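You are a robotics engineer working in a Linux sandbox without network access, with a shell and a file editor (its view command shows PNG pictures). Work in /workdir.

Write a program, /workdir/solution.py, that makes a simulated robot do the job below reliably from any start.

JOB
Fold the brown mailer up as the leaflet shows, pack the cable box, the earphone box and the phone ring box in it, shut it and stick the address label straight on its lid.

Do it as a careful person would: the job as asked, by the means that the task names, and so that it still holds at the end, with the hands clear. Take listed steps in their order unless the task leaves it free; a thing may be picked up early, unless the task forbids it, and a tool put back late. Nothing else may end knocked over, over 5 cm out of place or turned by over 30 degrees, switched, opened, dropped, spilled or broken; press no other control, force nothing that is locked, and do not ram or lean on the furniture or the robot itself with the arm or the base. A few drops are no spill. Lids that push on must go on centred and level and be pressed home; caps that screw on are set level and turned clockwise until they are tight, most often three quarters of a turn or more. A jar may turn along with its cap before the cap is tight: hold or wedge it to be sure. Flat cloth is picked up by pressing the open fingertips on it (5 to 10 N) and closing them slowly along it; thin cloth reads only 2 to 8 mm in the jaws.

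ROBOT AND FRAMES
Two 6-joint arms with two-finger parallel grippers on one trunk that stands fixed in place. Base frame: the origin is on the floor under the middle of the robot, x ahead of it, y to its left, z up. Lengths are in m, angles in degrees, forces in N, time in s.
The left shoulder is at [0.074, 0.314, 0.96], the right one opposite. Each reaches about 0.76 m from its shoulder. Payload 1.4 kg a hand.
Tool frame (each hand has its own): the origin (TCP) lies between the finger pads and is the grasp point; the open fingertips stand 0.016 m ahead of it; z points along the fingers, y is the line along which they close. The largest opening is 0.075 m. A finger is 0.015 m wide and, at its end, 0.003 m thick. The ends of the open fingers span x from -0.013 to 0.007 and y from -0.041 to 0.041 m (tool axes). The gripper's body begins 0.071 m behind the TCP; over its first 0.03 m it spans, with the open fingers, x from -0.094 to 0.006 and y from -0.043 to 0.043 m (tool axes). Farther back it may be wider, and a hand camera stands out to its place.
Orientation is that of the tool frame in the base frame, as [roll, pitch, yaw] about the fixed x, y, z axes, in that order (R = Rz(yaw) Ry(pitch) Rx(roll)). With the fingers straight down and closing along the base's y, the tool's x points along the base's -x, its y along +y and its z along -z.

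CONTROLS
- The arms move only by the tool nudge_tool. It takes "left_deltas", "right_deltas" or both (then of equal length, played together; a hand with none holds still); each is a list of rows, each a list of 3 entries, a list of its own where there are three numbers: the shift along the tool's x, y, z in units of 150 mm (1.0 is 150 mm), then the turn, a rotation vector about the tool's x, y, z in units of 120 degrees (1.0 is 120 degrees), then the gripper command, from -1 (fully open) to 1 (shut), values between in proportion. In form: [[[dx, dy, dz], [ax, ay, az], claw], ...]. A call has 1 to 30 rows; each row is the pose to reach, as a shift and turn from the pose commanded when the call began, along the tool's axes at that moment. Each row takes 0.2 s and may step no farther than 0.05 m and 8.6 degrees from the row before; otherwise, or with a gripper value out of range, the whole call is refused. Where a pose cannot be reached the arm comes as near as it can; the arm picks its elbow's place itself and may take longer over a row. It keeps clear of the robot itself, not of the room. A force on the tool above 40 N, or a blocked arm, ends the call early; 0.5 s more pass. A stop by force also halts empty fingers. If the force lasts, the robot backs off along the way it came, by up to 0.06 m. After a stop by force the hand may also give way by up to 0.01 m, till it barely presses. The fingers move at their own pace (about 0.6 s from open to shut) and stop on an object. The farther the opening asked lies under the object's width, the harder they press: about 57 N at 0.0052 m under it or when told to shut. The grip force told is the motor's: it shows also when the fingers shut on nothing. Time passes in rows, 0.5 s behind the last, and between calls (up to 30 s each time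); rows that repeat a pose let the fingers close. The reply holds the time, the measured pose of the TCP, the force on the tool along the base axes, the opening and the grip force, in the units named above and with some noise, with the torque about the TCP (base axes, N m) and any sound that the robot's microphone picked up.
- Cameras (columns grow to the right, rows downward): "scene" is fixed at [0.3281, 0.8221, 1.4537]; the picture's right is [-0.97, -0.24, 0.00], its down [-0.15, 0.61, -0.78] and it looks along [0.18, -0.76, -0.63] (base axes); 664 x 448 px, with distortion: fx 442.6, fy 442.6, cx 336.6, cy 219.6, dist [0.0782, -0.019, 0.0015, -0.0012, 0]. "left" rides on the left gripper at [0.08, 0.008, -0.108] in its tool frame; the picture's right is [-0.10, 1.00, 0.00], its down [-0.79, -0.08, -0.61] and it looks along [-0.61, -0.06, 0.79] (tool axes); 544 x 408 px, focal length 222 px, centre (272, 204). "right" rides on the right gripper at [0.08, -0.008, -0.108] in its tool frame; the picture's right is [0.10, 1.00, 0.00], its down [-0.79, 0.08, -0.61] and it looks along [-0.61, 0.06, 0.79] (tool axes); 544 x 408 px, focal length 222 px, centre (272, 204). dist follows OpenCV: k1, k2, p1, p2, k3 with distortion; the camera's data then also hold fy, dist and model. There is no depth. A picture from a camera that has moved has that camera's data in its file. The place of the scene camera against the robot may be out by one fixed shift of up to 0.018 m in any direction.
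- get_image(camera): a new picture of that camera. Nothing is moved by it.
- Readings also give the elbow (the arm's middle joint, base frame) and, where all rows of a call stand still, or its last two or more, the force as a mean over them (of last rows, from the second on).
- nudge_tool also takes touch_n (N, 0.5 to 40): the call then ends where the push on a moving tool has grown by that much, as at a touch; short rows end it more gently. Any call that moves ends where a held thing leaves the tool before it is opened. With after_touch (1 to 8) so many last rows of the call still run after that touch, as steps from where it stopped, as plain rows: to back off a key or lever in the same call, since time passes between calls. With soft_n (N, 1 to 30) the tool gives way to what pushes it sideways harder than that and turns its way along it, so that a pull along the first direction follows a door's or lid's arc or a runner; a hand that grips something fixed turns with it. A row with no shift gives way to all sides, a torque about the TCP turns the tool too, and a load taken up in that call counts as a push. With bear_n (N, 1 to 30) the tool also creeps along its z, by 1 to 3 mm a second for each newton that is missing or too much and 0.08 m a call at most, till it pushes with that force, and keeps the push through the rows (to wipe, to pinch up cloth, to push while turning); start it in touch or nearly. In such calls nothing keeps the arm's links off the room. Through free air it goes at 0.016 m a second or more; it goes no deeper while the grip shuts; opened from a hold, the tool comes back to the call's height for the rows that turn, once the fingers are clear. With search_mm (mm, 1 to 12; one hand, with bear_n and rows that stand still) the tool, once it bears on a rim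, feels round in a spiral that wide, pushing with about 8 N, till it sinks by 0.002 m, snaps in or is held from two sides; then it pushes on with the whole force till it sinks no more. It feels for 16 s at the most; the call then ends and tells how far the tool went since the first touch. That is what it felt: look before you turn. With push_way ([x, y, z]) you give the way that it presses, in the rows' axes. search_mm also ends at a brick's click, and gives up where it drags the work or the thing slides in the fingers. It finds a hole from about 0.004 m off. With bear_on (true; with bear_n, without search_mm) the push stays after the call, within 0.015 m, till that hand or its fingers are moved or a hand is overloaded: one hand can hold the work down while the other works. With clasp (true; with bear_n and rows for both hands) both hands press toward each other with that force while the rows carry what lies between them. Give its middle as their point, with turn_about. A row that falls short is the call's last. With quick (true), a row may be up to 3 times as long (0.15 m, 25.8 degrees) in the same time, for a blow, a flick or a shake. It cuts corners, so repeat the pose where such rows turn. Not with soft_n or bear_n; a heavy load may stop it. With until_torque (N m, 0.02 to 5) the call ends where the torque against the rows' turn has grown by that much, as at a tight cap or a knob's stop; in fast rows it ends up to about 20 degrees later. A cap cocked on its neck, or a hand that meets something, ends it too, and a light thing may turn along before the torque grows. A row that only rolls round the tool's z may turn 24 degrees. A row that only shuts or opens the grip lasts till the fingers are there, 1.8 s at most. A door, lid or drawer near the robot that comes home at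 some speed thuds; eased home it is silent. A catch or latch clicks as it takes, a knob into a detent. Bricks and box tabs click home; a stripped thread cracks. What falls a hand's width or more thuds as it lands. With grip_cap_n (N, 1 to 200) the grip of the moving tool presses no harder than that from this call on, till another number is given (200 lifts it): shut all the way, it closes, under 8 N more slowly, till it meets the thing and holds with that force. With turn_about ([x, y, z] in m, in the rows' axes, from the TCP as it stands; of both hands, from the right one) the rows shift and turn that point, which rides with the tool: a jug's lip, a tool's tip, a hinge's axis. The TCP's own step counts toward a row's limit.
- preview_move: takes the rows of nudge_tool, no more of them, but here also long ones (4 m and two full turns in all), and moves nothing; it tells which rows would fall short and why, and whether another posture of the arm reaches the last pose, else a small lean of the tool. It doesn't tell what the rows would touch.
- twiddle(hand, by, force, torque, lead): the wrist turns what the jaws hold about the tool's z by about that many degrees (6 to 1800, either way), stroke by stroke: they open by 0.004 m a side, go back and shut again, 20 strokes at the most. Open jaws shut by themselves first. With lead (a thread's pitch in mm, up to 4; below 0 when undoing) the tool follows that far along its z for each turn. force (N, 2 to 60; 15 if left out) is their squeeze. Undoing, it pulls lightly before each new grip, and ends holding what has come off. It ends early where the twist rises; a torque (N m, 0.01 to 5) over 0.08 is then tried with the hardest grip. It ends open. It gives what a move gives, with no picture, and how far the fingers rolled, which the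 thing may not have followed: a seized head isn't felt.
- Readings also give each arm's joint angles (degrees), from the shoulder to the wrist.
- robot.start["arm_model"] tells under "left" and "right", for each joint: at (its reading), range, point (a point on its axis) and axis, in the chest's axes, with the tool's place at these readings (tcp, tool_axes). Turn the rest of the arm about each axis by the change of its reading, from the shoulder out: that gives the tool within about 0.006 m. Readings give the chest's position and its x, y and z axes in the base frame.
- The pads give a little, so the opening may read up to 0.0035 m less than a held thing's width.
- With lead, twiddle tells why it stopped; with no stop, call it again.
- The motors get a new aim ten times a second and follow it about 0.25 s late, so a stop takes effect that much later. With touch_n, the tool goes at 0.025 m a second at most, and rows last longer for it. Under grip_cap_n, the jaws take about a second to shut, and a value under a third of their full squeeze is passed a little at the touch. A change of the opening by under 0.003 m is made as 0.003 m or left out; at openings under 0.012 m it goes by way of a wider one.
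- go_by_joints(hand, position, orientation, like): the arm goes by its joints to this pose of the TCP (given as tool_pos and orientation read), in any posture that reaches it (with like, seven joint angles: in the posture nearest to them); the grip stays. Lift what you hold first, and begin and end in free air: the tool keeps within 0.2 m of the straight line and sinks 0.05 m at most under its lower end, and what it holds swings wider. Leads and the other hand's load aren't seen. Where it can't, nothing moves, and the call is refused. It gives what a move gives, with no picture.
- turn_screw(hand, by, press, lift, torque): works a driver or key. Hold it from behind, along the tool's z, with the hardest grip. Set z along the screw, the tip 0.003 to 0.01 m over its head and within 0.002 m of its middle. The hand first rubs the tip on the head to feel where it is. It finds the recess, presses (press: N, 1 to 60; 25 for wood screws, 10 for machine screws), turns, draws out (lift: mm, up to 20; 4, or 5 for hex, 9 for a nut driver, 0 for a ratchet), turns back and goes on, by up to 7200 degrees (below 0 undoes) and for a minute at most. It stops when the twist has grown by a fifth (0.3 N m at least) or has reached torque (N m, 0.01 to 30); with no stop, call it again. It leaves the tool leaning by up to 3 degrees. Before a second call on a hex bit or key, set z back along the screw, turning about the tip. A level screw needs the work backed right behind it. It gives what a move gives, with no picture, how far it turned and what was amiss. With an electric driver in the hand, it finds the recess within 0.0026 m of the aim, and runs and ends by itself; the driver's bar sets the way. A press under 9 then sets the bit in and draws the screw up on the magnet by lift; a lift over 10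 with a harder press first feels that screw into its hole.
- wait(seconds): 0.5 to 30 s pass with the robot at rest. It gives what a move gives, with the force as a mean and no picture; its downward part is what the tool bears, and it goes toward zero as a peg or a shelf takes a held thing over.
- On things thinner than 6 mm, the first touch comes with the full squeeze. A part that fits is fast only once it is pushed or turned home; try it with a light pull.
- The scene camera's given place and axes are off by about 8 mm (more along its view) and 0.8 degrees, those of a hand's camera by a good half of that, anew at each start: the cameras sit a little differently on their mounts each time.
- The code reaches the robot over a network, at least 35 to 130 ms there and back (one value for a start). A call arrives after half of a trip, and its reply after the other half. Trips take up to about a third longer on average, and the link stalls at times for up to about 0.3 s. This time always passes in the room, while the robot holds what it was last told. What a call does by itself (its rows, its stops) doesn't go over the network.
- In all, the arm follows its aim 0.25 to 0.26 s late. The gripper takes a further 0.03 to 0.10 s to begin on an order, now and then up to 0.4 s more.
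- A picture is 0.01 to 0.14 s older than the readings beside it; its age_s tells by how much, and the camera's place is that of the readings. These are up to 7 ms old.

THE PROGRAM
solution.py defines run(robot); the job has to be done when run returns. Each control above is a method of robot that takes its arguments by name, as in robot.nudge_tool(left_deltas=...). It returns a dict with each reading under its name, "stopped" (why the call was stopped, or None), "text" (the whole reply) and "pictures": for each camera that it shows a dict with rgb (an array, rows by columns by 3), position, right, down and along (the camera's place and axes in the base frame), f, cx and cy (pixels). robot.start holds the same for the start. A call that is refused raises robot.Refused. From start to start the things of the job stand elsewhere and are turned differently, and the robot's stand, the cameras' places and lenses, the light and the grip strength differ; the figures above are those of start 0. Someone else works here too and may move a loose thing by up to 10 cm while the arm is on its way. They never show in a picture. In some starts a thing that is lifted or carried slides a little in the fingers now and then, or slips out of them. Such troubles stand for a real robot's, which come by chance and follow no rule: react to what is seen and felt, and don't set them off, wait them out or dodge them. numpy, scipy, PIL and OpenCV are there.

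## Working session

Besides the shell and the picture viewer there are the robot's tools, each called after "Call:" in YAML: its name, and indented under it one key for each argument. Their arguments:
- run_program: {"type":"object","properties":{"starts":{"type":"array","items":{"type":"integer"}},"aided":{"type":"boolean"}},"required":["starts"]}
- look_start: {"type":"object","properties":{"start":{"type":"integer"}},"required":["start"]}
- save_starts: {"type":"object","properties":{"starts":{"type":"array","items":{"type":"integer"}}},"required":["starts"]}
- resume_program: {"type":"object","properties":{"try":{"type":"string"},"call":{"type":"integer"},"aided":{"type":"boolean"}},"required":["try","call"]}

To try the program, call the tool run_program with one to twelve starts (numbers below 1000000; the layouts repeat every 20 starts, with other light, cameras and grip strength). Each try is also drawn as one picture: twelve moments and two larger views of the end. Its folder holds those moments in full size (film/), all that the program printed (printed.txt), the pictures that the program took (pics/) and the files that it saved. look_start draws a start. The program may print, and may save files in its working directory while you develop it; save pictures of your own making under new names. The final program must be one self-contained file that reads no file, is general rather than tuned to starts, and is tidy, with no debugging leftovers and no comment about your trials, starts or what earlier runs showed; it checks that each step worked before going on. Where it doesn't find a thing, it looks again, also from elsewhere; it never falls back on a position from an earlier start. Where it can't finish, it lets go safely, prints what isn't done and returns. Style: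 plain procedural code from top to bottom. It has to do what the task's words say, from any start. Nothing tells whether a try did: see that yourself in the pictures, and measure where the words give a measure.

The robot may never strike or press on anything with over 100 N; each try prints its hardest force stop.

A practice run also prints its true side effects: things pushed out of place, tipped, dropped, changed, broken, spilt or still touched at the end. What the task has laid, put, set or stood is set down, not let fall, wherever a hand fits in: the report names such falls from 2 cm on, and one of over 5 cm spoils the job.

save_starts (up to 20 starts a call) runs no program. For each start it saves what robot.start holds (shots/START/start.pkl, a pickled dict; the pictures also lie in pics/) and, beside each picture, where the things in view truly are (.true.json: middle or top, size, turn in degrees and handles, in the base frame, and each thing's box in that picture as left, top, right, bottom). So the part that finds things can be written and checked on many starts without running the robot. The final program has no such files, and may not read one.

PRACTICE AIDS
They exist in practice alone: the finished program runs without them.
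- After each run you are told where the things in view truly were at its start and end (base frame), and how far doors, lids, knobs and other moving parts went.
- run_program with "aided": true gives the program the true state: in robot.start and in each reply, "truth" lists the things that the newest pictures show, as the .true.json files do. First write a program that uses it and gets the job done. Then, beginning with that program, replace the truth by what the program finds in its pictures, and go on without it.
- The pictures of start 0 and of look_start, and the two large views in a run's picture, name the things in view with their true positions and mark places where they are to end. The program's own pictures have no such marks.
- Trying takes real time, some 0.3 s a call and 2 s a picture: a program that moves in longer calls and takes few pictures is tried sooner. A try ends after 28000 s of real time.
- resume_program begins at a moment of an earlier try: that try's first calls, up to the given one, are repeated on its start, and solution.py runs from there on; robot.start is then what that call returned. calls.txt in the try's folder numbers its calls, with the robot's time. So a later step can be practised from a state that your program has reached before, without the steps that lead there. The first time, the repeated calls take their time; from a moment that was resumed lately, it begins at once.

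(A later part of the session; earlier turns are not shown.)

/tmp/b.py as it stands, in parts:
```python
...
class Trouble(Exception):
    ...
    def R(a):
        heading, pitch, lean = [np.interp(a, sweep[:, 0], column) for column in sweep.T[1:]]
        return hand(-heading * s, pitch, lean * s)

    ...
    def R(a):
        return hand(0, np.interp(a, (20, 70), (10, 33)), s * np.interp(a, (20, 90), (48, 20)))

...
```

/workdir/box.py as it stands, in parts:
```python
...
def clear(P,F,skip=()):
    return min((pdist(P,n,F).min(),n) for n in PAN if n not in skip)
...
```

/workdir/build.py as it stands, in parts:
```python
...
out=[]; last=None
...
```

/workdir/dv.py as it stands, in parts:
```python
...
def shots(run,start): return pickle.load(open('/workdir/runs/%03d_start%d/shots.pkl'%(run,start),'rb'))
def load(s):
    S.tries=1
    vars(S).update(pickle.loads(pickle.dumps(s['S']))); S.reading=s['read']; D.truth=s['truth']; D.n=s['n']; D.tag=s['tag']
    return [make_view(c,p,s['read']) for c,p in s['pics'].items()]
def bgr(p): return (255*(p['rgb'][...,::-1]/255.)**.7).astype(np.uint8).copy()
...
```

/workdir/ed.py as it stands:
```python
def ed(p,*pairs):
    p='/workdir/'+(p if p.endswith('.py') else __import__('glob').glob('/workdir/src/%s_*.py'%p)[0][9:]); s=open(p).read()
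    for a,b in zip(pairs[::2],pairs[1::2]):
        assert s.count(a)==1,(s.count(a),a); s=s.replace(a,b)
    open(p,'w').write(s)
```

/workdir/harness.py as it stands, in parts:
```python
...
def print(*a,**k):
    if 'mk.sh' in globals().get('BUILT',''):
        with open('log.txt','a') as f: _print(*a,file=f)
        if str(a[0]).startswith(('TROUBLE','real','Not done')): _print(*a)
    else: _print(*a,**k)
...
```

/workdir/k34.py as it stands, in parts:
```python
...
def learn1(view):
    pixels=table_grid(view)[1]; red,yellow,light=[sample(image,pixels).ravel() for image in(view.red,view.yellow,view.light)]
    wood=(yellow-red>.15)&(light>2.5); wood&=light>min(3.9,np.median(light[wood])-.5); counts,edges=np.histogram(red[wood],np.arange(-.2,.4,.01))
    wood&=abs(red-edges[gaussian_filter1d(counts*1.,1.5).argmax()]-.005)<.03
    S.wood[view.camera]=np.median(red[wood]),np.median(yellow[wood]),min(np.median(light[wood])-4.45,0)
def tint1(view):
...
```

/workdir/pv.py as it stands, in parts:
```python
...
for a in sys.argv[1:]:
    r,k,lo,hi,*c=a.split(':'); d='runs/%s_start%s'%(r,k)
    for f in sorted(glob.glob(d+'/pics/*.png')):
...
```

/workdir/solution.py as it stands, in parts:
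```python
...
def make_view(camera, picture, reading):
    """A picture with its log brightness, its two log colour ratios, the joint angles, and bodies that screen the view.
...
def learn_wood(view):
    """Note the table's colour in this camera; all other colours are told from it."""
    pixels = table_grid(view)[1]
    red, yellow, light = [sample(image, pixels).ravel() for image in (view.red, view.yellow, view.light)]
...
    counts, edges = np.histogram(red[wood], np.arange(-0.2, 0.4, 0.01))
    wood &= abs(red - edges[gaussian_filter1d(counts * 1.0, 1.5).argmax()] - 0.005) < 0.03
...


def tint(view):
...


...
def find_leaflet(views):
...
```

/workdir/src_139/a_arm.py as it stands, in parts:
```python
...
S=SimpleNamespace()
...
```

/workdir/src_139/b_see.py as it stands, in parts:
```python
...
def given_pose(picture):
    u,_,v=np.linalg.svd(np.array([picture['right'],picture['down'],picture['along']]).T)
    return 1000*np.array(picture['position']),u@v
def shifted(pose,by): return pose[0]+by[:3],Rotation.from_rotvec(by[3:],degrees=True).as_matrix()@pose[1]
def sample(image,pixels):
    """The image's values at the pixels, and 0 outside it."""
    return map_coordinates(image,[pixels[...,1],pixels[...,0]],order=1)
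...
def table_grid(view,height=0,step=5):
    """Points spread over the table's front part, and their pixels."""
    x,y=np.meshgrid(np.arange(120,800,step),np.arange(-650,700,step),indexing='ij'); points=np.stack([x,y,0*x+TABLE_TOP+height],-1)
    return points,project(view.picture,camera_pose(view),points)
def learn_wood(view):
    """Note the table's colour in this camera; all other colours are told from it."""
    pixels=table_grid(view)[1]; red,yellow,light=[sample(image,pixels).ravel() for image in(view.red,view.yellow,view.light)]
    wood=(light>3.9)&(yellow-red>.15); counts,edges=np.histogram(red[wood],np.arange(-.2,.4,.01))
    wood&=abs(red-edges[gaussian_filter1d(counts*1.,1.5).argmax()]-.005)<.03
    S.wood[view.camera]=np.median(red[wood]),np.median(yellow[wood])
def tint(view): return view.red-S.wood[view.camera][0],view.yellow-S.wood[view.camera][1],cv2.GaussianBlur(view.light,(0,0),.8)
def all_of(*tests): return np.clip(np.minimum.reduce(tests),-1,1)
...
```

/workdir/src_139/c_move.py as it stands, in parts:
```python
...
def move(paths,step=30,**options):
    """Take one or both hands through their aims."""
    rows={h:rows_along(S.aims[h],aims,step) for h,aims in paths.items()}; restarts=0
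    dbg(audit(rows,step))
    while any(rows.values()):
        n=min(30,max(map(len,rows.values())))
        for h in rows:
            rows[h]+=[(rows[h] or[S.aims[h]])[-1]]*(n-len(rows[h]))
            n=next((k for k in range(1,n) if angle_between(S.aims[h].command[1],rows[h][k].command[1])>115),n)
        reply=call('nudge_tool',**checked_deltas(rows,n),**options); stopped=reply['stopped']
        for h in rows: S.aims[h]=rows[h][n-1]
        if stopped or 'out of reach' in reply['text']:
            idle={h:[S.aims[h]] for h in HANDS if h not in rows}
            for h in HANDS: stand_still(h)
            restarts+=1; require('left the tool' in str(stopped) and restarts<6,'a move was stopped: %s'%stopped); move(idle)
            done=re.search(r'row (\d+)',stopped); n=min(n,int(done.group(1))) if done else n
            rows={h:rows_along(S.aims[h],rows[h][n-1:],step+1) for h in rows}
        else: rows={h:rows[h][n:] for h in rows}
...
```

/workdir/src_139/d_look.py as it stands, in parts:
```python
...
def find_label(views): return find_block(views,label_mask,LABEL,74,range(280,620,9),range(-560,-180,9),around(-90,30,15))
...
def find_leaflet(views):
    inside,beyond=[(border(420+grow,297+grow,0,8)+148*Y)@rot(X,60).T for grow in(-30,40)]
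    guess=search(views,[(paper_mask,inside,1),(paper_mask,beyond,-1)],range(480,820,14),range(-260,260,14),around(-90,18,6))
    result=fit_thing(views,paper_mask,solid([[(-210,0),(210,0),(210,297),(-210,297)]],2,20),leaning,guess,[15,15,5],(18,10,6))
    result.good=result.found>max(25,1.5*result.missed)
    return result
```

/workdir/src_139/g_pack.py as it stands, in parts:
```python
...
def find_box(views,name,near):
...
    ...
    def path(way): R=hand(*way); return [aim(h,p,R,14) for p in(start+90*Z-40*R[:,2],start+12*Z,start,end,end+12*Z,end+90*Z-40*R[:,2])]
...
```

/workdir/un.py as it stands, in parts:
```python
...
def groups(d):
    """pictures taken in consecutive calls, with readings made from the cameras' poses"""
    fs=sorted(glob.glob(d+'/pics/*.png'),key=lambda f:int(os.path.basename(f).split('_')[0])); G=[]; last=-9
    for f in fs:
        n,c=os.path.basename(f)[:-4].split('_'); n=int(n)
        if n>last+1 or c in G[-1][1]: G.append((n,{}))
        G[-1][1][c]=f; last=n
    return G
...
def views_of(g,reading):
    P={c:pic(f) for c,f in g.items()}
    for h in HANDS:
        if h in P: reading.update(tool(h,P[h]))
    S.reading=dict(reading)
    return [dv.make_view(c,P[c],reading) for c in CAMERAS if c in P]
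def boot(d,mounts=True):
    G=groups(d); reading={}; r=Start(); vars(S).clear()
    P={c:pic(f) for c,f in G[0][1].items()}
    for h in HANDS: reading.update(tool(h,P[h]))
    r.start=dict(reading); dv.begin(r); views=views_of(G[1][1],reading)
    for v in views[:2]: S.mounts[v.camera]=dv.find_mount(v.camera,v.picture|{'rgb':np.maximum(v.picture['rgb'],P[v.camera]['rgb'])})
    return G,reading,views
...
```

View /workdir/v/b.png

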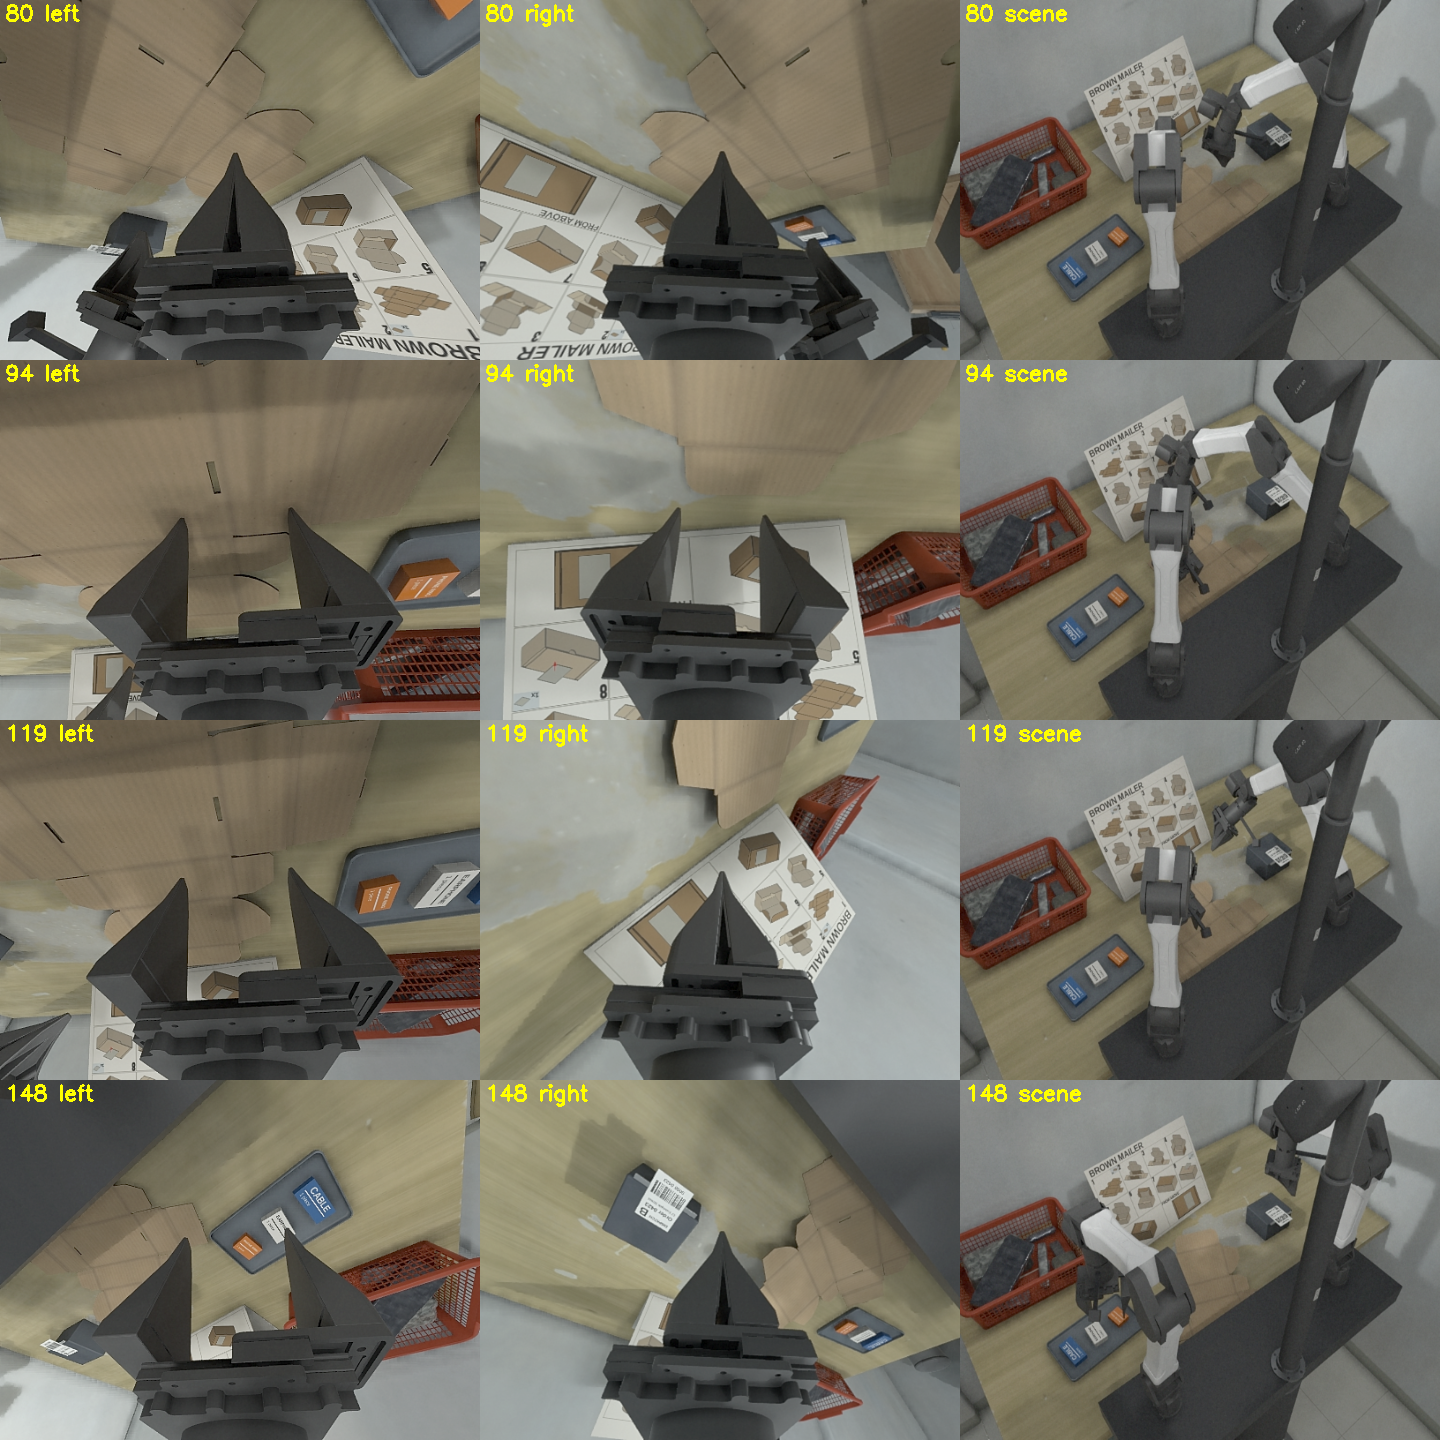

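```bash
cd /workdir; cat > chk2.py <<'E'
import sys,glob,cv2,numpy as np,json,os
from importlib import import_module
def crop(f,pt):
    d=json.load(open(f[:-3]+'json')); im=cv2.imread(f); R=np.array([d['right'],d['down'],d['along']]); l=R@(np.array(pt)-d['position'])
    if l[2]<.05: return np.zeros((240,320,3),np.uint8)
    s=d['f']/l[2]; c=(d['cx']+s*l[0],d['cy']+s*l[1]); w=int(s*.3)
    if not(0<c[0]<im.shape[1] and 0<c[1]<im.shape[0]): return np.zeros((240,320,3),np.uint8)
    return cv2.resize(cv2.getRectSubPix(im,(w,int(w*.75)),c),(320,240),interpolation=cv2.INTER_CUBIC)
def colours(im):
    b,g,r=[im[...,i].astype(float)+5 for i in range(3)]
    return min(((r>1.75*g)&(r>70)&(g>1.25*b)).sum(),((b>1.6*r)&(b>60)).sum())
T=[]
for s in sys.argv[2:]:
    d='runs/%s_start%s'%(sys.argv[1],s); fs=sorted(glob.glob(d+'/pics/*.png'),key=lambda f:int(os.path.basename(f).split('_')[0]))[-75:]
    C=[crop(f,(.41,.03,.78)) for f in fs]; k=sorted(np.argsort([-colours(c) for c in C])[:4]); t=(255*(np.hstack([C[i] for i in k])/255.)**.75).astype(np.uint8); cv2.putText(t,s,(3,16),0,.6,(0,255,255),2); T.append(t)
cv2.imwrite('v/b.png',np.vstack(T))
E
python3 chk2.py 139 710 714; cat src/g_pack.py | sed -n 1,60p | cut -c1-260; ls runs/*/shots.pkl | tail -12
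```

```text
"## Packing"
"# Each box: its colour, its size, whether it is taken by its ends, how far ahead of the fingers its middle is, its place in the mailer and the hand's pitch there."
ITEMS={'cable box':(blue_mask,(80,40,16),False,0,(-38,8),34),'earphone box':(white_mask,(62,42,17),True,7,(23,28),42),'phone ring box':(orange_mask,(50,40,16),True,3,(23,-11),24)}
def ready_box():
    """Stand the box where it can be packed, far enough from the tray for the hand to work there."""
    def hardest(): return [('left',aim('left',(23,y,8),hand(0,pitch),width)) for y,pitch,width in((-14,28,56),(12,42,68))]+[('left',wall_grip('left',50,back)) for back in(0,75)]
    centres,axes,halves=S.obstacles['tray']; S.loose=dict.fromkeys(ITEMS,np.r_[S.tray,0,0]); S.packed={}
    shift_box(clear_place((385,400),range(-80,80,10),(-90,-100,-110),{},hardest,(centres,axes,halves+[70,70,250])))
def find_box(views,name,near):
    """Note how a loose box lies, looking near its last place or all round the tray; a poor fit counts only where it is expected."""
    mask,size=ITEMS[name][:2]; last=S.loose[name]; area=[around(middle,108,9) for middle in last[:2]] if near else[np.arange(190,S.tray[0]+190,9),range(-60,620,9)]
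    def flat(*known):
        result=find_block(screened(views),mask,size,4,*area,range(0,180,15),*known,last[:4])
        expected=name in S.lifted or np.linalg.norm(result.x[:2]-last[:2])<25
        result.x,result.good=np.r_[result.x,0,0],result.good or expected and result.found>max(11,result.missed)
        return result
    result=flat()
    if name in S.lifted:
        leaning=find_leaning(views,mask,size,result.x[:2],*[last]*near); result=flat(np.r_[leaning.x[:3],1])
        clean=result.good and result.missed<.15*result.found and result.x[3]<8
        if leaning.good and not clean and leaning.evidence>result.evidence+20*result.good: result=leaning
    half_turns=round((last[2]-result.x[2])/180); result.x[2]+=180*half_turns; result.x[4:]*=(-1)**half_turns
    if result.good: S.loose[name]=result.x
    return result
def find_boxes(views,name,near=False):
    """Measure one box, and with it the tray and the other loose boxes."""
    tray=find_tray(views); results={other:find_box(views,other,near) for other in S.loose}
    if tray.good: S.tray=tray.x
    return results[name]
def lies(size,place):
    """The middle and the axes of a block in the work frame."""
    (turn,),(foot,)=tilted(size,place); origin,frame=work_frame()
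    return (foot+size[2]/2*turn[:,2]-origin)@frame,frame.T@turn
def edge_points(size,place):
    middle,axes=lies(size,place)
    return (block_shape(*size).pieces[:,0]-size[2]/2*Z)@axes.T+middle
def is_flat(place): return np.hypot(*place[4:])<16
def in_mailer(name): return all(abs(lies(ITEMS[name][1],S.loose[name])[0][:2])<(80,48))
def packing_ways(name,place):
    """The grips, as (axis, its sense, pitch, lead of the box's middle), with which a box goes into its place."""
    _,_,ends,ahead,_,wanted=ITEMS[name]
    return [(1-ends,sense,pitch,ahead) for sense in(-1,1) for pitch in range(wanted-20,38,5) if is_flat(place)]
def all_ways(name,place):
    size=ITEMS[name][1]; level=[k for k,rise in enumerate(lies(size,place)[1][2]) if size[k]<70 and abs(rise)<.55]
    return [(k,sense,pitch,lead*(size[k==0]/2-12)) for k in level for sense in(-1,1) for pitch in(5,15,25,35) for lead in(-1,0,1)]
def surroundings(name):
    """Points on the mailer, the tray's rim and the other boxes."""
    things=[((256,156,14),np.r_[S.tray,0,0])]+[(ITEMS[other][1],place) for other,place in S.loose.items() if other!=name]
    points=np.vstack([sheet(S.fold),*S.packed.values(),*[edge_points(*thing) for thing in things]])
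    return points[points[:,2]>9]
def grip_at(name,p,R,width):
    """A grip on a box: the fingertips, the hand's orientation, the width held and the room beside it."""
    x,y,z=((surroundings(name)-p)@R).T
    return SimpleNamespace(p=p,R=R,width=width,room=abs(y[(abs(x+6)<20)&(abs(z+21)<23)]).min(initial=99)-width/2)
def box_grip(name,place,way):
    k,sense,pitch,ahead=way; size=ITEMS[name][1]; middle,axes=lies(size,place)
    across,along=sense*axes[:,k],axes[:,int(k==0)]; back=unit(np.cross(Z,across))
    R=np.c_[across,back,np.cross(across,back)]@hand(0,pitch)
    return grip_at(name,middle-ahead*np.sign(along@(back+Z/4))*along-2*Z,R,size[k])
def grip_opening(grip): return min(grip.width+np.clip(grip.room-4,8,24),75)
runs/121_start409/shots.pkl
runs/122_start409/shots.pkl
runs/126_start301/shots.pkl
runs/127_start301/shots.pkl
runs/128_start301/shots.pkl
runs/130_start301/shots.pkl
runs/131_start301/shots.pkl
runs/132_start301/shots.pkl
runs/133_start209/shots.pkl
runs/134_start209/shots.pkl
runs/138_start501/shots.pkl
runs/138_start618/shots.pkl
```

View /workdir/v/b.png

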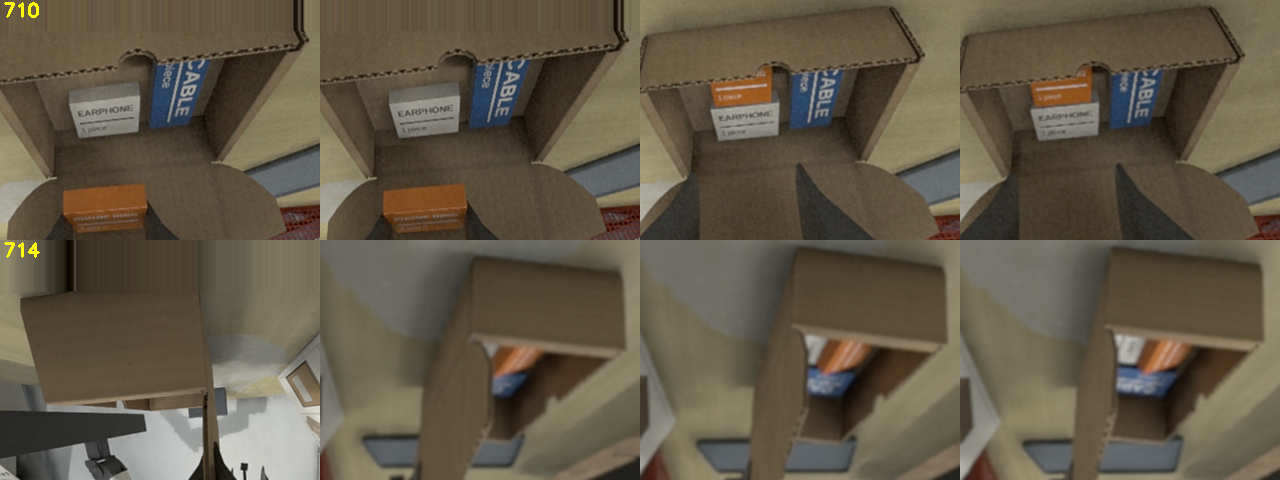

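```bash
cd /workdir; ls -d runs/11[0-9]*/shots.pkl runs/12[0-9]*/shots.pkl | head -40; cat > k37.py <<'E'
from dv import *
import dv
from multiprocessing import Pool
tint0=dv.tint
LIFT={}
def tint1(view):
    red,yellow,light=tint0(view)
    return red,yellow,light+LIFT.get(view.camera,0)
dv.tint=tint1
def level(v):
    px=table_grid(v)[1]; red,yellow,light=[sample(i,px).ravel() for i in(v.red,v.yellow,v.light)]
    return np.median(light[(yellow-red>.15)&(light>3.2)])
def job(a):
    d,cam,target=a; sh=pickle.load(open(d+'/shots.pkl','rb')); rng=np.random.default_rng(0)
    first=next(s for s in sh if len(s['pics'])==3 and s['S']['wood']); L={v.camera:level(v) for v in load(first)}
    gain=(np.exp(target)-6)/(np.exp(L[cam])-6)
    def dark(s):
        s=dict(s,pics=dict(s['pics']))
        if cam in s['pics']: p=s['pics'][cam]; s['pics'][cam]=p|{'rgb':np.clip(p['rgb']*gain+rng.normal(0,2,p['rgb'].shape),0,255).astype(np.uint8)}
        return s
    v0=next(v for v in load(dark(sh[0])) if v.camera==cam); load(first)
    px=table_grid(v0)[1]; red,yellow,light=[sample(i,px).ravel() for i in(v0.red,v0.yellow,v0.light)]
    old=S.wood[cam]; learn_wood(v0); wood=S.wood[cam]; out=['%s %s wood %.2f %.2f -> %.2f %.2f'%(d[5:],cam,*old,*wood)]
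    for i,s in enumerate(sh):
        if not s['tag'].startswith(('locate<pick','grasp','locate<take_label','locate<fetch')) or cam not in s['pics']: continue
        row=[]
        for mode in range(3):
            views=load(dark(s) if mode else s); S.lifted=getattr(S,'lifted',set()); LIFT.clear()
            if mode: S.wood[cam]=wood
            if mode==2: LIFT[cam]=4.4-target
            if 'label' in s['tag']: r=find_label(views)
            elif 'earphone box' in S.loose: r=find_box(views,'earphone box',s['tag'].startswith('grasp'))
            else: break
            row.append('%2d/%2d%s %4.0f %4.0f %4.0f'%(r.found,r.missed,' ' if r.good else '!',*r.x[:3]))
        if row: out.append('   %-22s'%s['tag'][:22]+' | '.join(row))
    return '\n'.join(out)
ds=sorted(d[:-10] for d in glob.glob('runs/112_*/shots.pkl'))[:5]
with Pool(2) as p:
    for o in p.imap(job,[(d,c,t) for d in ds for c,t in(('scene',3.9),('left',4.05))]): print(o,flush=True)
E
time python3 k37.py; grep -n "label_mask\|white_mask\|find_label" src/*.py | cut -c1-240
```

```text
runs/110_start209/shots.pkl
runs/111_start209/shots.pkl
runs/112_start200/shots.pkl
runs/112_start207/shots.pkl
runs/112_start209/shots.pkl
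runs/112_start216/shots.pkl
runs/112_start301/shots.pkl
runs/112_start304/shots.pkl
runs/112_start305/shots.pkl
runs/112_start306/shots.pkl
runs/112_start308/shots.pkl
runs/112_start310/shots.pkl
runs/112_start317/shots.pkl
runs/112_start318/shots.pkl
runs/114_start411/shots.pkl
runs/114_start419/shots.pkl
runs/117_start306/shots.pkl
runs/118_start409/shots.pkl
runs/119_start409/shots.pkl
runs/120_start409/shots.pkl
runs/121_start409/shots.pkl
runs/122_start409/shots.pkl
runs/126_start301/shots.pkl
runs/127_start301/shots.pkl
runs/128_start301/shots.pkl
src/b_see.py:215:def white_mask(view):
src/b_see.py:218:def label_mask(view):
src/d_look.py:86:def find_label(views): return find_block(views,label_mask,LABEL,74,range(280,620,9),range(-560,-180,9),around(-90,30,15))
src/f_walls.py:19:    note_obstacle('feeder',standing(locate('label','right',find_label).x),-62,62,-40,105,-75,3)
src/g_pack.py:3:ITEMS={'cable box':(blue_mask,(80,40,16),False,0,(-38,8),34),'earphone box':(white_mask,(62,42,17),True,7,(23,28),42),'phone ring box':(orange_mask,(50,40,16),True,3,(23,-11),24)}
src/h_lid.py:101:    h,back='right',rot(Z,-50)@X; found=locate('label',h,find_label).x; p=LABEL_GRIP+77*Z
src/h_lid.py:104:        result=find_block(pictures(h,'scene'),label_mask,LABEL,74,around(found[0],108,9),around(found[1],108,9),around(-90,30,15),found)
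src/h_lid.py:120:    require(has_label(),'the label slipped out'); middle,axes=held_block(h,pictures('scene'),label_mask,LABEL,PAD-LABEL_GRIP@flat,flat.T)
src/h_lid.py:139:    result=fit_thing(pictures(*CAMERAS),label_mask,block_shape(*LABEL),standing,wanted,[5,5,5,1],(18,10,6))multiprocessing.pool.RemoteTraceback: 
"""
Traceback (most recent call last):
  File "/workdir/k37.py", line 32, in job
    elif 'earphone box' in S.loose: r=find_box(views,'earphone box',s['tag'].startswith('grasp'))
                           ^^^^^^^
AttributeError: 'types.SimpleNamespace' object has no attribute 'loose'
"""

The above exception was the direct cause of the following exception:

Traceback (most recent call last):
  File "/workdir/k37.py", line 39, in <module>
    for o in p.imap(job,[(d,c,t) for d in ds for c,t in(('scene',3.9),('left',4.05))]): print(o,flush=True)
             ~~~~~~^^^^^^^^^^^^^^^^^^^^^^^^^^^^^^^^^^^^^^^^^^^^^^^^^^^^^^^^^^^^^^^^^^^
AttributeError: 'types.SimpleNamespace' object has no attribute 'loose'

real	0m1.616s
user	0m0.999s
sys	0m0.494s
```

```bash
cd /workdir; python3 - <<'E'
s=open('k37.py').read()
s=s.replace("""            if 'label' in s['tag']: r=find_label(views)
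            elif 'earphone box' in S.loose: r=""","""            t=s['truth'].get('earphone box'); S.lifted=set()
            if 'label' in s['tag']: r=find_label(views)
            elif t and t['centre'][1]>.14: S.loose={'earphone box':np.r_[S.tray[:4],0,0]}; r=""").replace("('locate<pick','grasp','locate<take_label','locate<fetch')","('locate<pick','locate<pack','grasp','locate<take_label','locate<fetch','locate<stick')")
open('k37.py','w').write(s)
E
time python3 k37.py; sed -n 96,142p src/h_lid.py | cut -c1-250
```

```text
    """Orientation of a hand that pinches a level sheet from the front right; a roll raises its camera."""
    z=rot(Z,130)@rot(Y,tilt)@X; x=unit(np.cross(Z,z))
    return np.array([x,np.cross(z,x),z]).T@rot(Z,roll)
def has_label(): return opening('right')>.04
def take_label():
    h,back='right',rot(Z,-50)@X; found=locate('label',h,find_label).x; p=LABEL_GRIP+77*Z
    for _ in range(3):
        work_at(*found[:3]); go(h,aim(h,p+45*back+70*Z,hand(40,25),50,PAD),step=35)
        result=find_block(pictures(h,'scene'),label_mask,LABEL,74,around(found[0],108,9),around(found[1],108,9),around(-90,30,15),found)
        dbg(judge_thing('label',result))
        require(passable(result),'the label was not seen from close by'); adopt(result); moved=np.linalg.norm(result.x-found)>12; found=result.x
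        if not moved: break
    def margins(slant): return room(h,aim(h,p+34*back,flat_grip(*slant),50,PAD),50)[:2]+[42-slant[0]-slant[1]/2]
    work_at(*found[:3]); R=flat_grip(*best(itertools.product((22,26,30,34),(0,10,20)),margins))
    go(h,aim(h,p+38*back+10*Z,R,50,PAD),step=35); trim=settle(h,p+34*back,R,50,PAD)
    go(h,aim(h,p+trim,R,50,PAD),step=10); go(h,*[aim(h,p+trim,R,width,PAD) for width in(30,15,0,0)])
    way=[aim(h,p+up,R,0,PAD) for up in(0*Z,12*Z,(0,-15,35),(0,-30,80))]; go(h,way[1],step=4); go(h,*way[2:],step=12)
    require(has_label(),'the label is not between the fingers'); S.way_back[h]=way[::-1]
def lay_label():
    """Bring the label down on the lid, hold it there with the other hand and draw the fingers out."""
    h,o,finger='right','left',hand(-90,43); p=LABEL_SPOT+LABEL_GRIP; flat=flat_grip(0)
    def margins(tilt): return [min(room(h,aim(h,p+step,rot(Z,-5)@flat_grip(tilt),0,PAD),14)[:2]) for step in((0,0,6),(0,0,55),(80,-5,70))]+[112-3*tilt]
    tilt=best(range(14,34,2),margins)
    move({h:[aim(h,p+step,flat_grip(tilt),0,PAD) for step in((110,0,110),(0,0,55))],o:[aim(o,(-110,10,130),finger,0)]}); look()
    require(has_label(),'the label slipped out'); middle,axes=held_block(h,pictures('scene'),label_mask,LABEL,PAD-LABEL_GRIP@flat,flat.T)
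    "# From so far away, only a clear turn in the fingers can be told. A slanting label also turns as it falls flat."
    if angle_between(axes,flat.T)<5: axes=flat.T
    turn=rot(Z,-tilt**2/130)@(flat@axes).T; R,back=turn@flat_grip(tilt),turn@rot(Z,-50)@X; p=LABEL_SPOT+turn@flat@(PAD-middle)
    dbg(print('   tilt',tilt))
    for height in(30,21,14,8): trim=settle(h,p+height*Z-back*(height-8)/8,R,0,PAD)
    spot=LABEL_SPOT+[-12,20,0]; p=p+trim+14*Z; go(o,aim(o,spot+15*Z,finger),step=25); go(o,aim(o,spot,finger,force=-6*Z),step=4)
    S.way_back.clear(); S.labelled=True; go(h,*[aim(h,p,R,14,PAD)]*2); go(h,aim(h,p+32*back+3*Z,R,14,PAD),step=4)
    go(h,aim(h,p+32*back+[60,20,50],R,14,PAD),step=20); go(o,aim(o,spot+12*Z,finger),step=8)
def stick_label():
    o,finger,home='left',hand(-90,43),S.place
    if not S.labelled:
        try:
            if not(S.way_back and has_label()): S.way_back.clear(); take_label()
        finally: work_at(*home)
        lay_label()
    for x,y in((15,25),(15,0),(-15,-5),(-15,-28),(15,-28)):
        spot=LABEL_SPOT+[x,y,0]; go(o,aim(o,spot+12*Z,finger,0),step=20); go(o,aim(o,spot,finger,force=-5*Z),aim(o,spot+12*Z,finger),step=6)
    park('right'); go(o,aim(o,(-60,0,140),finger),step=25); look(); origin,frame=work_frame(); wanted=np.r_[(origin+frame@LABEL_SPOT)[:2],S.place[2],59]
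    result=fit_thing(pictures(*CAMERAS),label_mask,block_shape(*LABEL),standing,wanted,[5,5,5,1],(18,10,6))
    dbg(print('   label off',(result.x-wanted).round(),result.found,result.missed))
    require(passable(result) and(abs(result.x-wanted)<(15,15,8,5)).all(),'the label does not lie straight on the lid')
    require(is_shut(),'the lid does not stay shut'); park(*HANDS)multiprocessing.pool.RemoteTraceback: 
"""
Traceback (most recent call last):
  File "/workdir/k37.py", line 33, in job
    elif t and t['centre'][1]>.14: S.loose={'earphone box':np.r_[S.tray[:4],0,0]}; r=find_box(views,'earphone box',s['tag'].startswith('grasp'))
                                                                 ^^^^^^
AttributeError: 'types.SimpleNamespace' object has no attribute 'tray'
"""

The above exception was the direct cause of the following exception:

Traceback (most recent call last):
  File "/workdir/k37.py", line 40, in <module>
    for o in p.imap(job,[(d,c,t) for d in ds for c,t in(('scene',3.9),('left',4.05))]): print(o,flush=True)
             ~~~~~~^^^^^^^^^^^^^^^^^^^^^^^^^^^^^^^^^^^^^^^^^^^^^^^^^^^^^^^^^^^^^^^^^^^
AttributeError: 'types.SimpleNamespace' object has no attribute 'tray'

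real	0m0.802s
user	0m0.934s
sys	0m0.277s
```

```bash
cd /workdir; sed -i "s/S.loose={'earphone box':np.r_\[S.tray\[:4\],0,0\]}/S.tray=np.r_[1000*np.array(t['centre'][:2])+30,0,0]; S.loose={'earphone box':np.r_[S.tray,0,0]}/" k37.py; time python3 k37.py 2>&1 | tail -70
```

```text
112_start200 scene wood 0.03 0.28 -> 0.03 0.27
   locate<pick<pack      48/ 0   500  387  -38 | 48/ 0   501  385  -39 | 48/ 0   500  387  -38
   locate<pick<pack      46/ 0   500  387  -38 | 45/ 0   501  385  -39 | 46/ 0   500  386  -38
   locate<take_label<stic75/ 0   509 -314  -90 | 75/ 0   509 -314  -90 | 75/ 0   509 -314  -90
112_start200 left wood 0.07 0.33 -> 0.07 0.32
   locate<pick<pack      48/ 0   500  387  -38 | 48/ 0   501  387  -38 | 48/ 0   500  388  -38
   locate<pick<pack      46/ 0   500  387  -38 | 46/ 0   500  387  -38 | 46/ 0   500  387  -38
112_start207 scene wood 0.10 0.33 -> 0.10 0.32
   locate<pick<pack      34/ 0   436  369   32 | 34/ 0   436  369   32 | 34/ 0   437  368   32
   locate<pick<pack      32/ 0   436  368   33 | 31/ 0   437  369   32 | 32/ 0   437  368   32
   locate<take_label<stic93/ 3   417 -318  -90 | 93/ 3   417 -318  -90 | 93/ 3   417 -318  -90
112_start207 left wood 0.06 0.31 -> 0.06 0.30
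   locate<pick<pack      34/ 0   436  369   32 | 34/ 0   437  369   33 | 34/ 0   436  369   32
   locate<pick<pack      32/ 0   436  368   33 | 32/ 0   437  368   34 | 32/ 0   436  368   33
112_start209 scene wood 0.07 0.32 -> 0.07 0.31
   locate<pick<pack      44/ 0   388  269   -3 | 43/ 0   390  270   -3 | 44/ 0   388  269   -3
   locate<pick<pack      48/ 0   388  268   -3 | 46/ 0   390  270   -3 | 48/ 0   388  269   -4
   locate<take_label<stic44/ 0   395 -421  -91 | 44/ 0   395 -421  -91 | 44/ 0   395 -421  -91
112_start209 left wood 0.08 0.31 -> 0.08 0.31
   locate<pick<pack      44/ 0   388  269   -3 | 44/ 0   389  269   -3 | 44/ 0   388  269   -4
   locate<pick<pack      48/ 0   388  268   -3 | 48/ 0   389  268   -4 | 48/ 0   388  268   -3
112_start216 scene wood 0.05 0.29 -> 0.05 0.28
   locate<pick<pack      35/ 0   484  329   73 | 36/ 0   485  330   73 | 36/ 0   484  329   73
   locate<pick<pack      32/ 0   485  329   75 | 19/15!  500  336  -14 | 32/ 0   485  329   75
   locate<pick<pack      37/ 0   485  329   73 | 37/ 0   485  330   72 | 37/ 0   484  329   74
   locate<take_label<stic44/ 0   457 -398 -102 | 44/ 0   457 -398 -102 | 44/ 0   457 -398 -102
112_start216 left wood 0.05 0.30 -> 0.05 0.30
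   locate<pick<pack      35/ 0   484  329   73 | 35/ 0   485  329   74 | 35/ 0   484  329   73
   locate<pick<pack      32/ 0   485  329   75 | 18/15!  499  337  -13 | 32/ 0   485  329   74
   locate<pick<pack      37/ 0   485  329   73 | 37/ 0   485  329   73 | 37/ 0   485  329   72
112_start301 scene wood 0.12 0.34 -> 0.12 0.34
   locate<pick<pack      48/ 0   413  377  -31 | 39/ 9   410  378  -31 | 48/ 0   412  377  -31
   locate<pick<pack      48/ 0   414  377  -31 | 40/ 8   411  376  -32 | 48/ 0   413  376  -30
   locate<take_label<stic46/ 0   450 -362  -88 | 46/ 0   450 -362  -88 | 46/ 0   450 -362  -88
112_start301 left wood 0.08 0.31 -> 0.08 0.32
   locate<pick<pack      48/ 0   413  377  -31 | 48/ 0   414  376  -30 | 48/ 0   413  377  -31
   locate<pick<pack      48/ 0   414  377  -31 | 48/ 0   414  376  -31 | 48/ 0   414  377  -31
real	0m36.547s
user	1m8.704s
sys	0m1.393s
```

```bash
cd /workdir; python3 - <<'E'
from ed import ed
ed('b','''    """Note the table's colour in this camera; all other colours are told from it."""''','''    """Note the table's colour in this camera, from which all others are told, and by how much the camera is too dark."""''',
"    wood=(light>3.9)&(yellow-red>.15); counts,edges","    wood=(light>2.5)&(yellow-red>.15); wood&=light>min(3.9,np.median(light[wood])-.5); counts,edges",
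"S.wood[view.camera]=np.median(red[wood]),np.median(yellow[wood])","S.wood[view.camera]=np.median(red[wood]),np.median(yellow[wood]),max(4.35-np.median(light[wood]),0)",
"def tint(view): return view.red-S.wood[view.camera][0],view.yellow-S.wood[view.camera][1],cv2.GaussianBlur(view.light,(0,0),.8)",
"""def tint(view):
    red,yellow,darkness=S.wood[view.camera]
    return view.red-red,view.yellow-yellow,cv2.GaussianBlur(view.light,(0,0),.8)+darkness""")
ed('d',"result.good=result.found>max(25,1.5*result.missed)","result.good=result.found>max(25,1.5*result.missed/S.tries)")
ed('c',"'a move was stopped: %s'%stopped)","'a move was stopped: %s'%(stopped or 'out of reach'))")
s=open('dv.py').read()
s=s.replace("    return [make_view(c,p,s['read'])","    S.wood={c:(*w,0)[:3] for c,w in S.wood.items()}\n    return [make_view(c,p,s['read'])")
open('dv.py','w').write(s)
E
cat > k38.py <<'E'
from un import *
from multiprocessing import Pool
def job(f):
    d='/workdir/runs/'+os.path.basename(f)[5:-4]; G,reading,views=boot(d)
    for v in views: learn_wood(v)
    wood=dict(S.wood); st,L=pickle.load(open(f,'rb')); vars(S).update(st); old=S.wood; S.wood=wood; S.tries=1; out=[]
    change=max(abs(np.array(wood[c][:2])-old[c][:2]).max() for c in wood); dark=[round(w[2],2) for w in wood.values()]
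    if max(dark)>0:
        for g in L[:5]: r=find_leaflet(views_of(*g)); out.append('%d/%d%s %.0f %.0f %.0f'%(r.found,r.missed,'' if r.good else '!',*r.x))
    return change,out and '%s %s %s'%(d[-12:],dark,' | '.join(out))
with Pool(2) as p: R=p.map(job,sorted(glob.glob('v/leaf_*.pkl')),1)
print('largest change of the wood colour',max(r[0] for r in R)); print(*[r[1] for r in R if r[1]],sep='\n')
E
python3 k38.py; python3 build.py; diff snap/final_e.py solution.py; cp solution.py snap/final_f.py; cp -r src src_140
```

```text
largest change of the wood colour 0.002136916
102_start105 [0, 0, np.float32(0.17)] 108/8 653 -50 -88
113_start407 [0, 0, np.float32(0.02)] 104/10 652 28 -93
123_start511 [np.float32(0.06), 0, np.float32(0.23)] 65/33 705 90 -99
135_start617 [np.float32(0.03), 0, 0] 105/24 690 -16 -95
139_start701 [0, 0, np.float32(0.33)] 6/56! 475 -161 -100 | 54/47! 699 35 -93 | 36/23 681 24 -92 | 15/36! 604 -21 -92 | 8/47! 489 -78 -94
139_start703 [np.float32(0.01), 0, 0] 66/8 727 -107 -95
unused set() lines 2516 longest 120
623c623,624
<     """Note the table's colour in this camera; all other colours are told from it."""
---
>     """Note the table's colour in this camera, from which all others are told, and by how much the camera is too dark.
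>     """
626c627,628
<     wood = (light > 3.9) & (yellow - red > 0.15)
---
>     wood = (light > 2.5) & (yellow - red > 0.15)
>     wood &= light > min(3.9, np.median(light[wood]) - 0.5)
629c631
<     S.wood[view.camera] = np.median(red[wood]), np.median(yellow[wood])
---
>     S.wood[view.camera] = np.median(red[wood]), np.median(yellow[wood]), max(4.35 - np.median(light[wood]), 0)
633,634c635,636
<     return (view.red - S.wood[view.camera][0], view.yellow - S.wood[view.camera][1],
<             cv2.GaussianBlur(view.light, (0, 0), 0.8))
---
>     red, yellow, darkness = S.wood[view.camera]
>     return view.red - red, view.yellow - yellow, cv2.GaussianBlur(view.light, (0, 0), 0.8) + darkness
871c873,874
<             require('left the tool' in str(stopped) and restarts < 6, 'a move was stopped: %s' % stopped)
---
>             require('left the tool' in str(stopped) and restarts < 6,
>                     'a move was stopped: %s' % (stopped or 'out of reach'))
1097c1100
<     result.good = result.found > max(25, 1.5 * result.missed)
---
>     result.good = result.found > max(25, 1.5 * result.missed / S.tries)
```

```bash
cd /workdir; python3 - <<'E'
from ed import ed
ed('b',"Note the table's colour in this camera, from which all others are told, and by how much the camera is too dark.","Note the table's colour in this camera, from which all others are told, and how much too dark it is.")
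E
python3 build.py; cp solution.py snap/final_f.py; rm -rf src_140; cp -r src src_140; grep -n '^    """$' solution.py | wc -l
```

```text
unused set() lines 2515 longest 120
11
```

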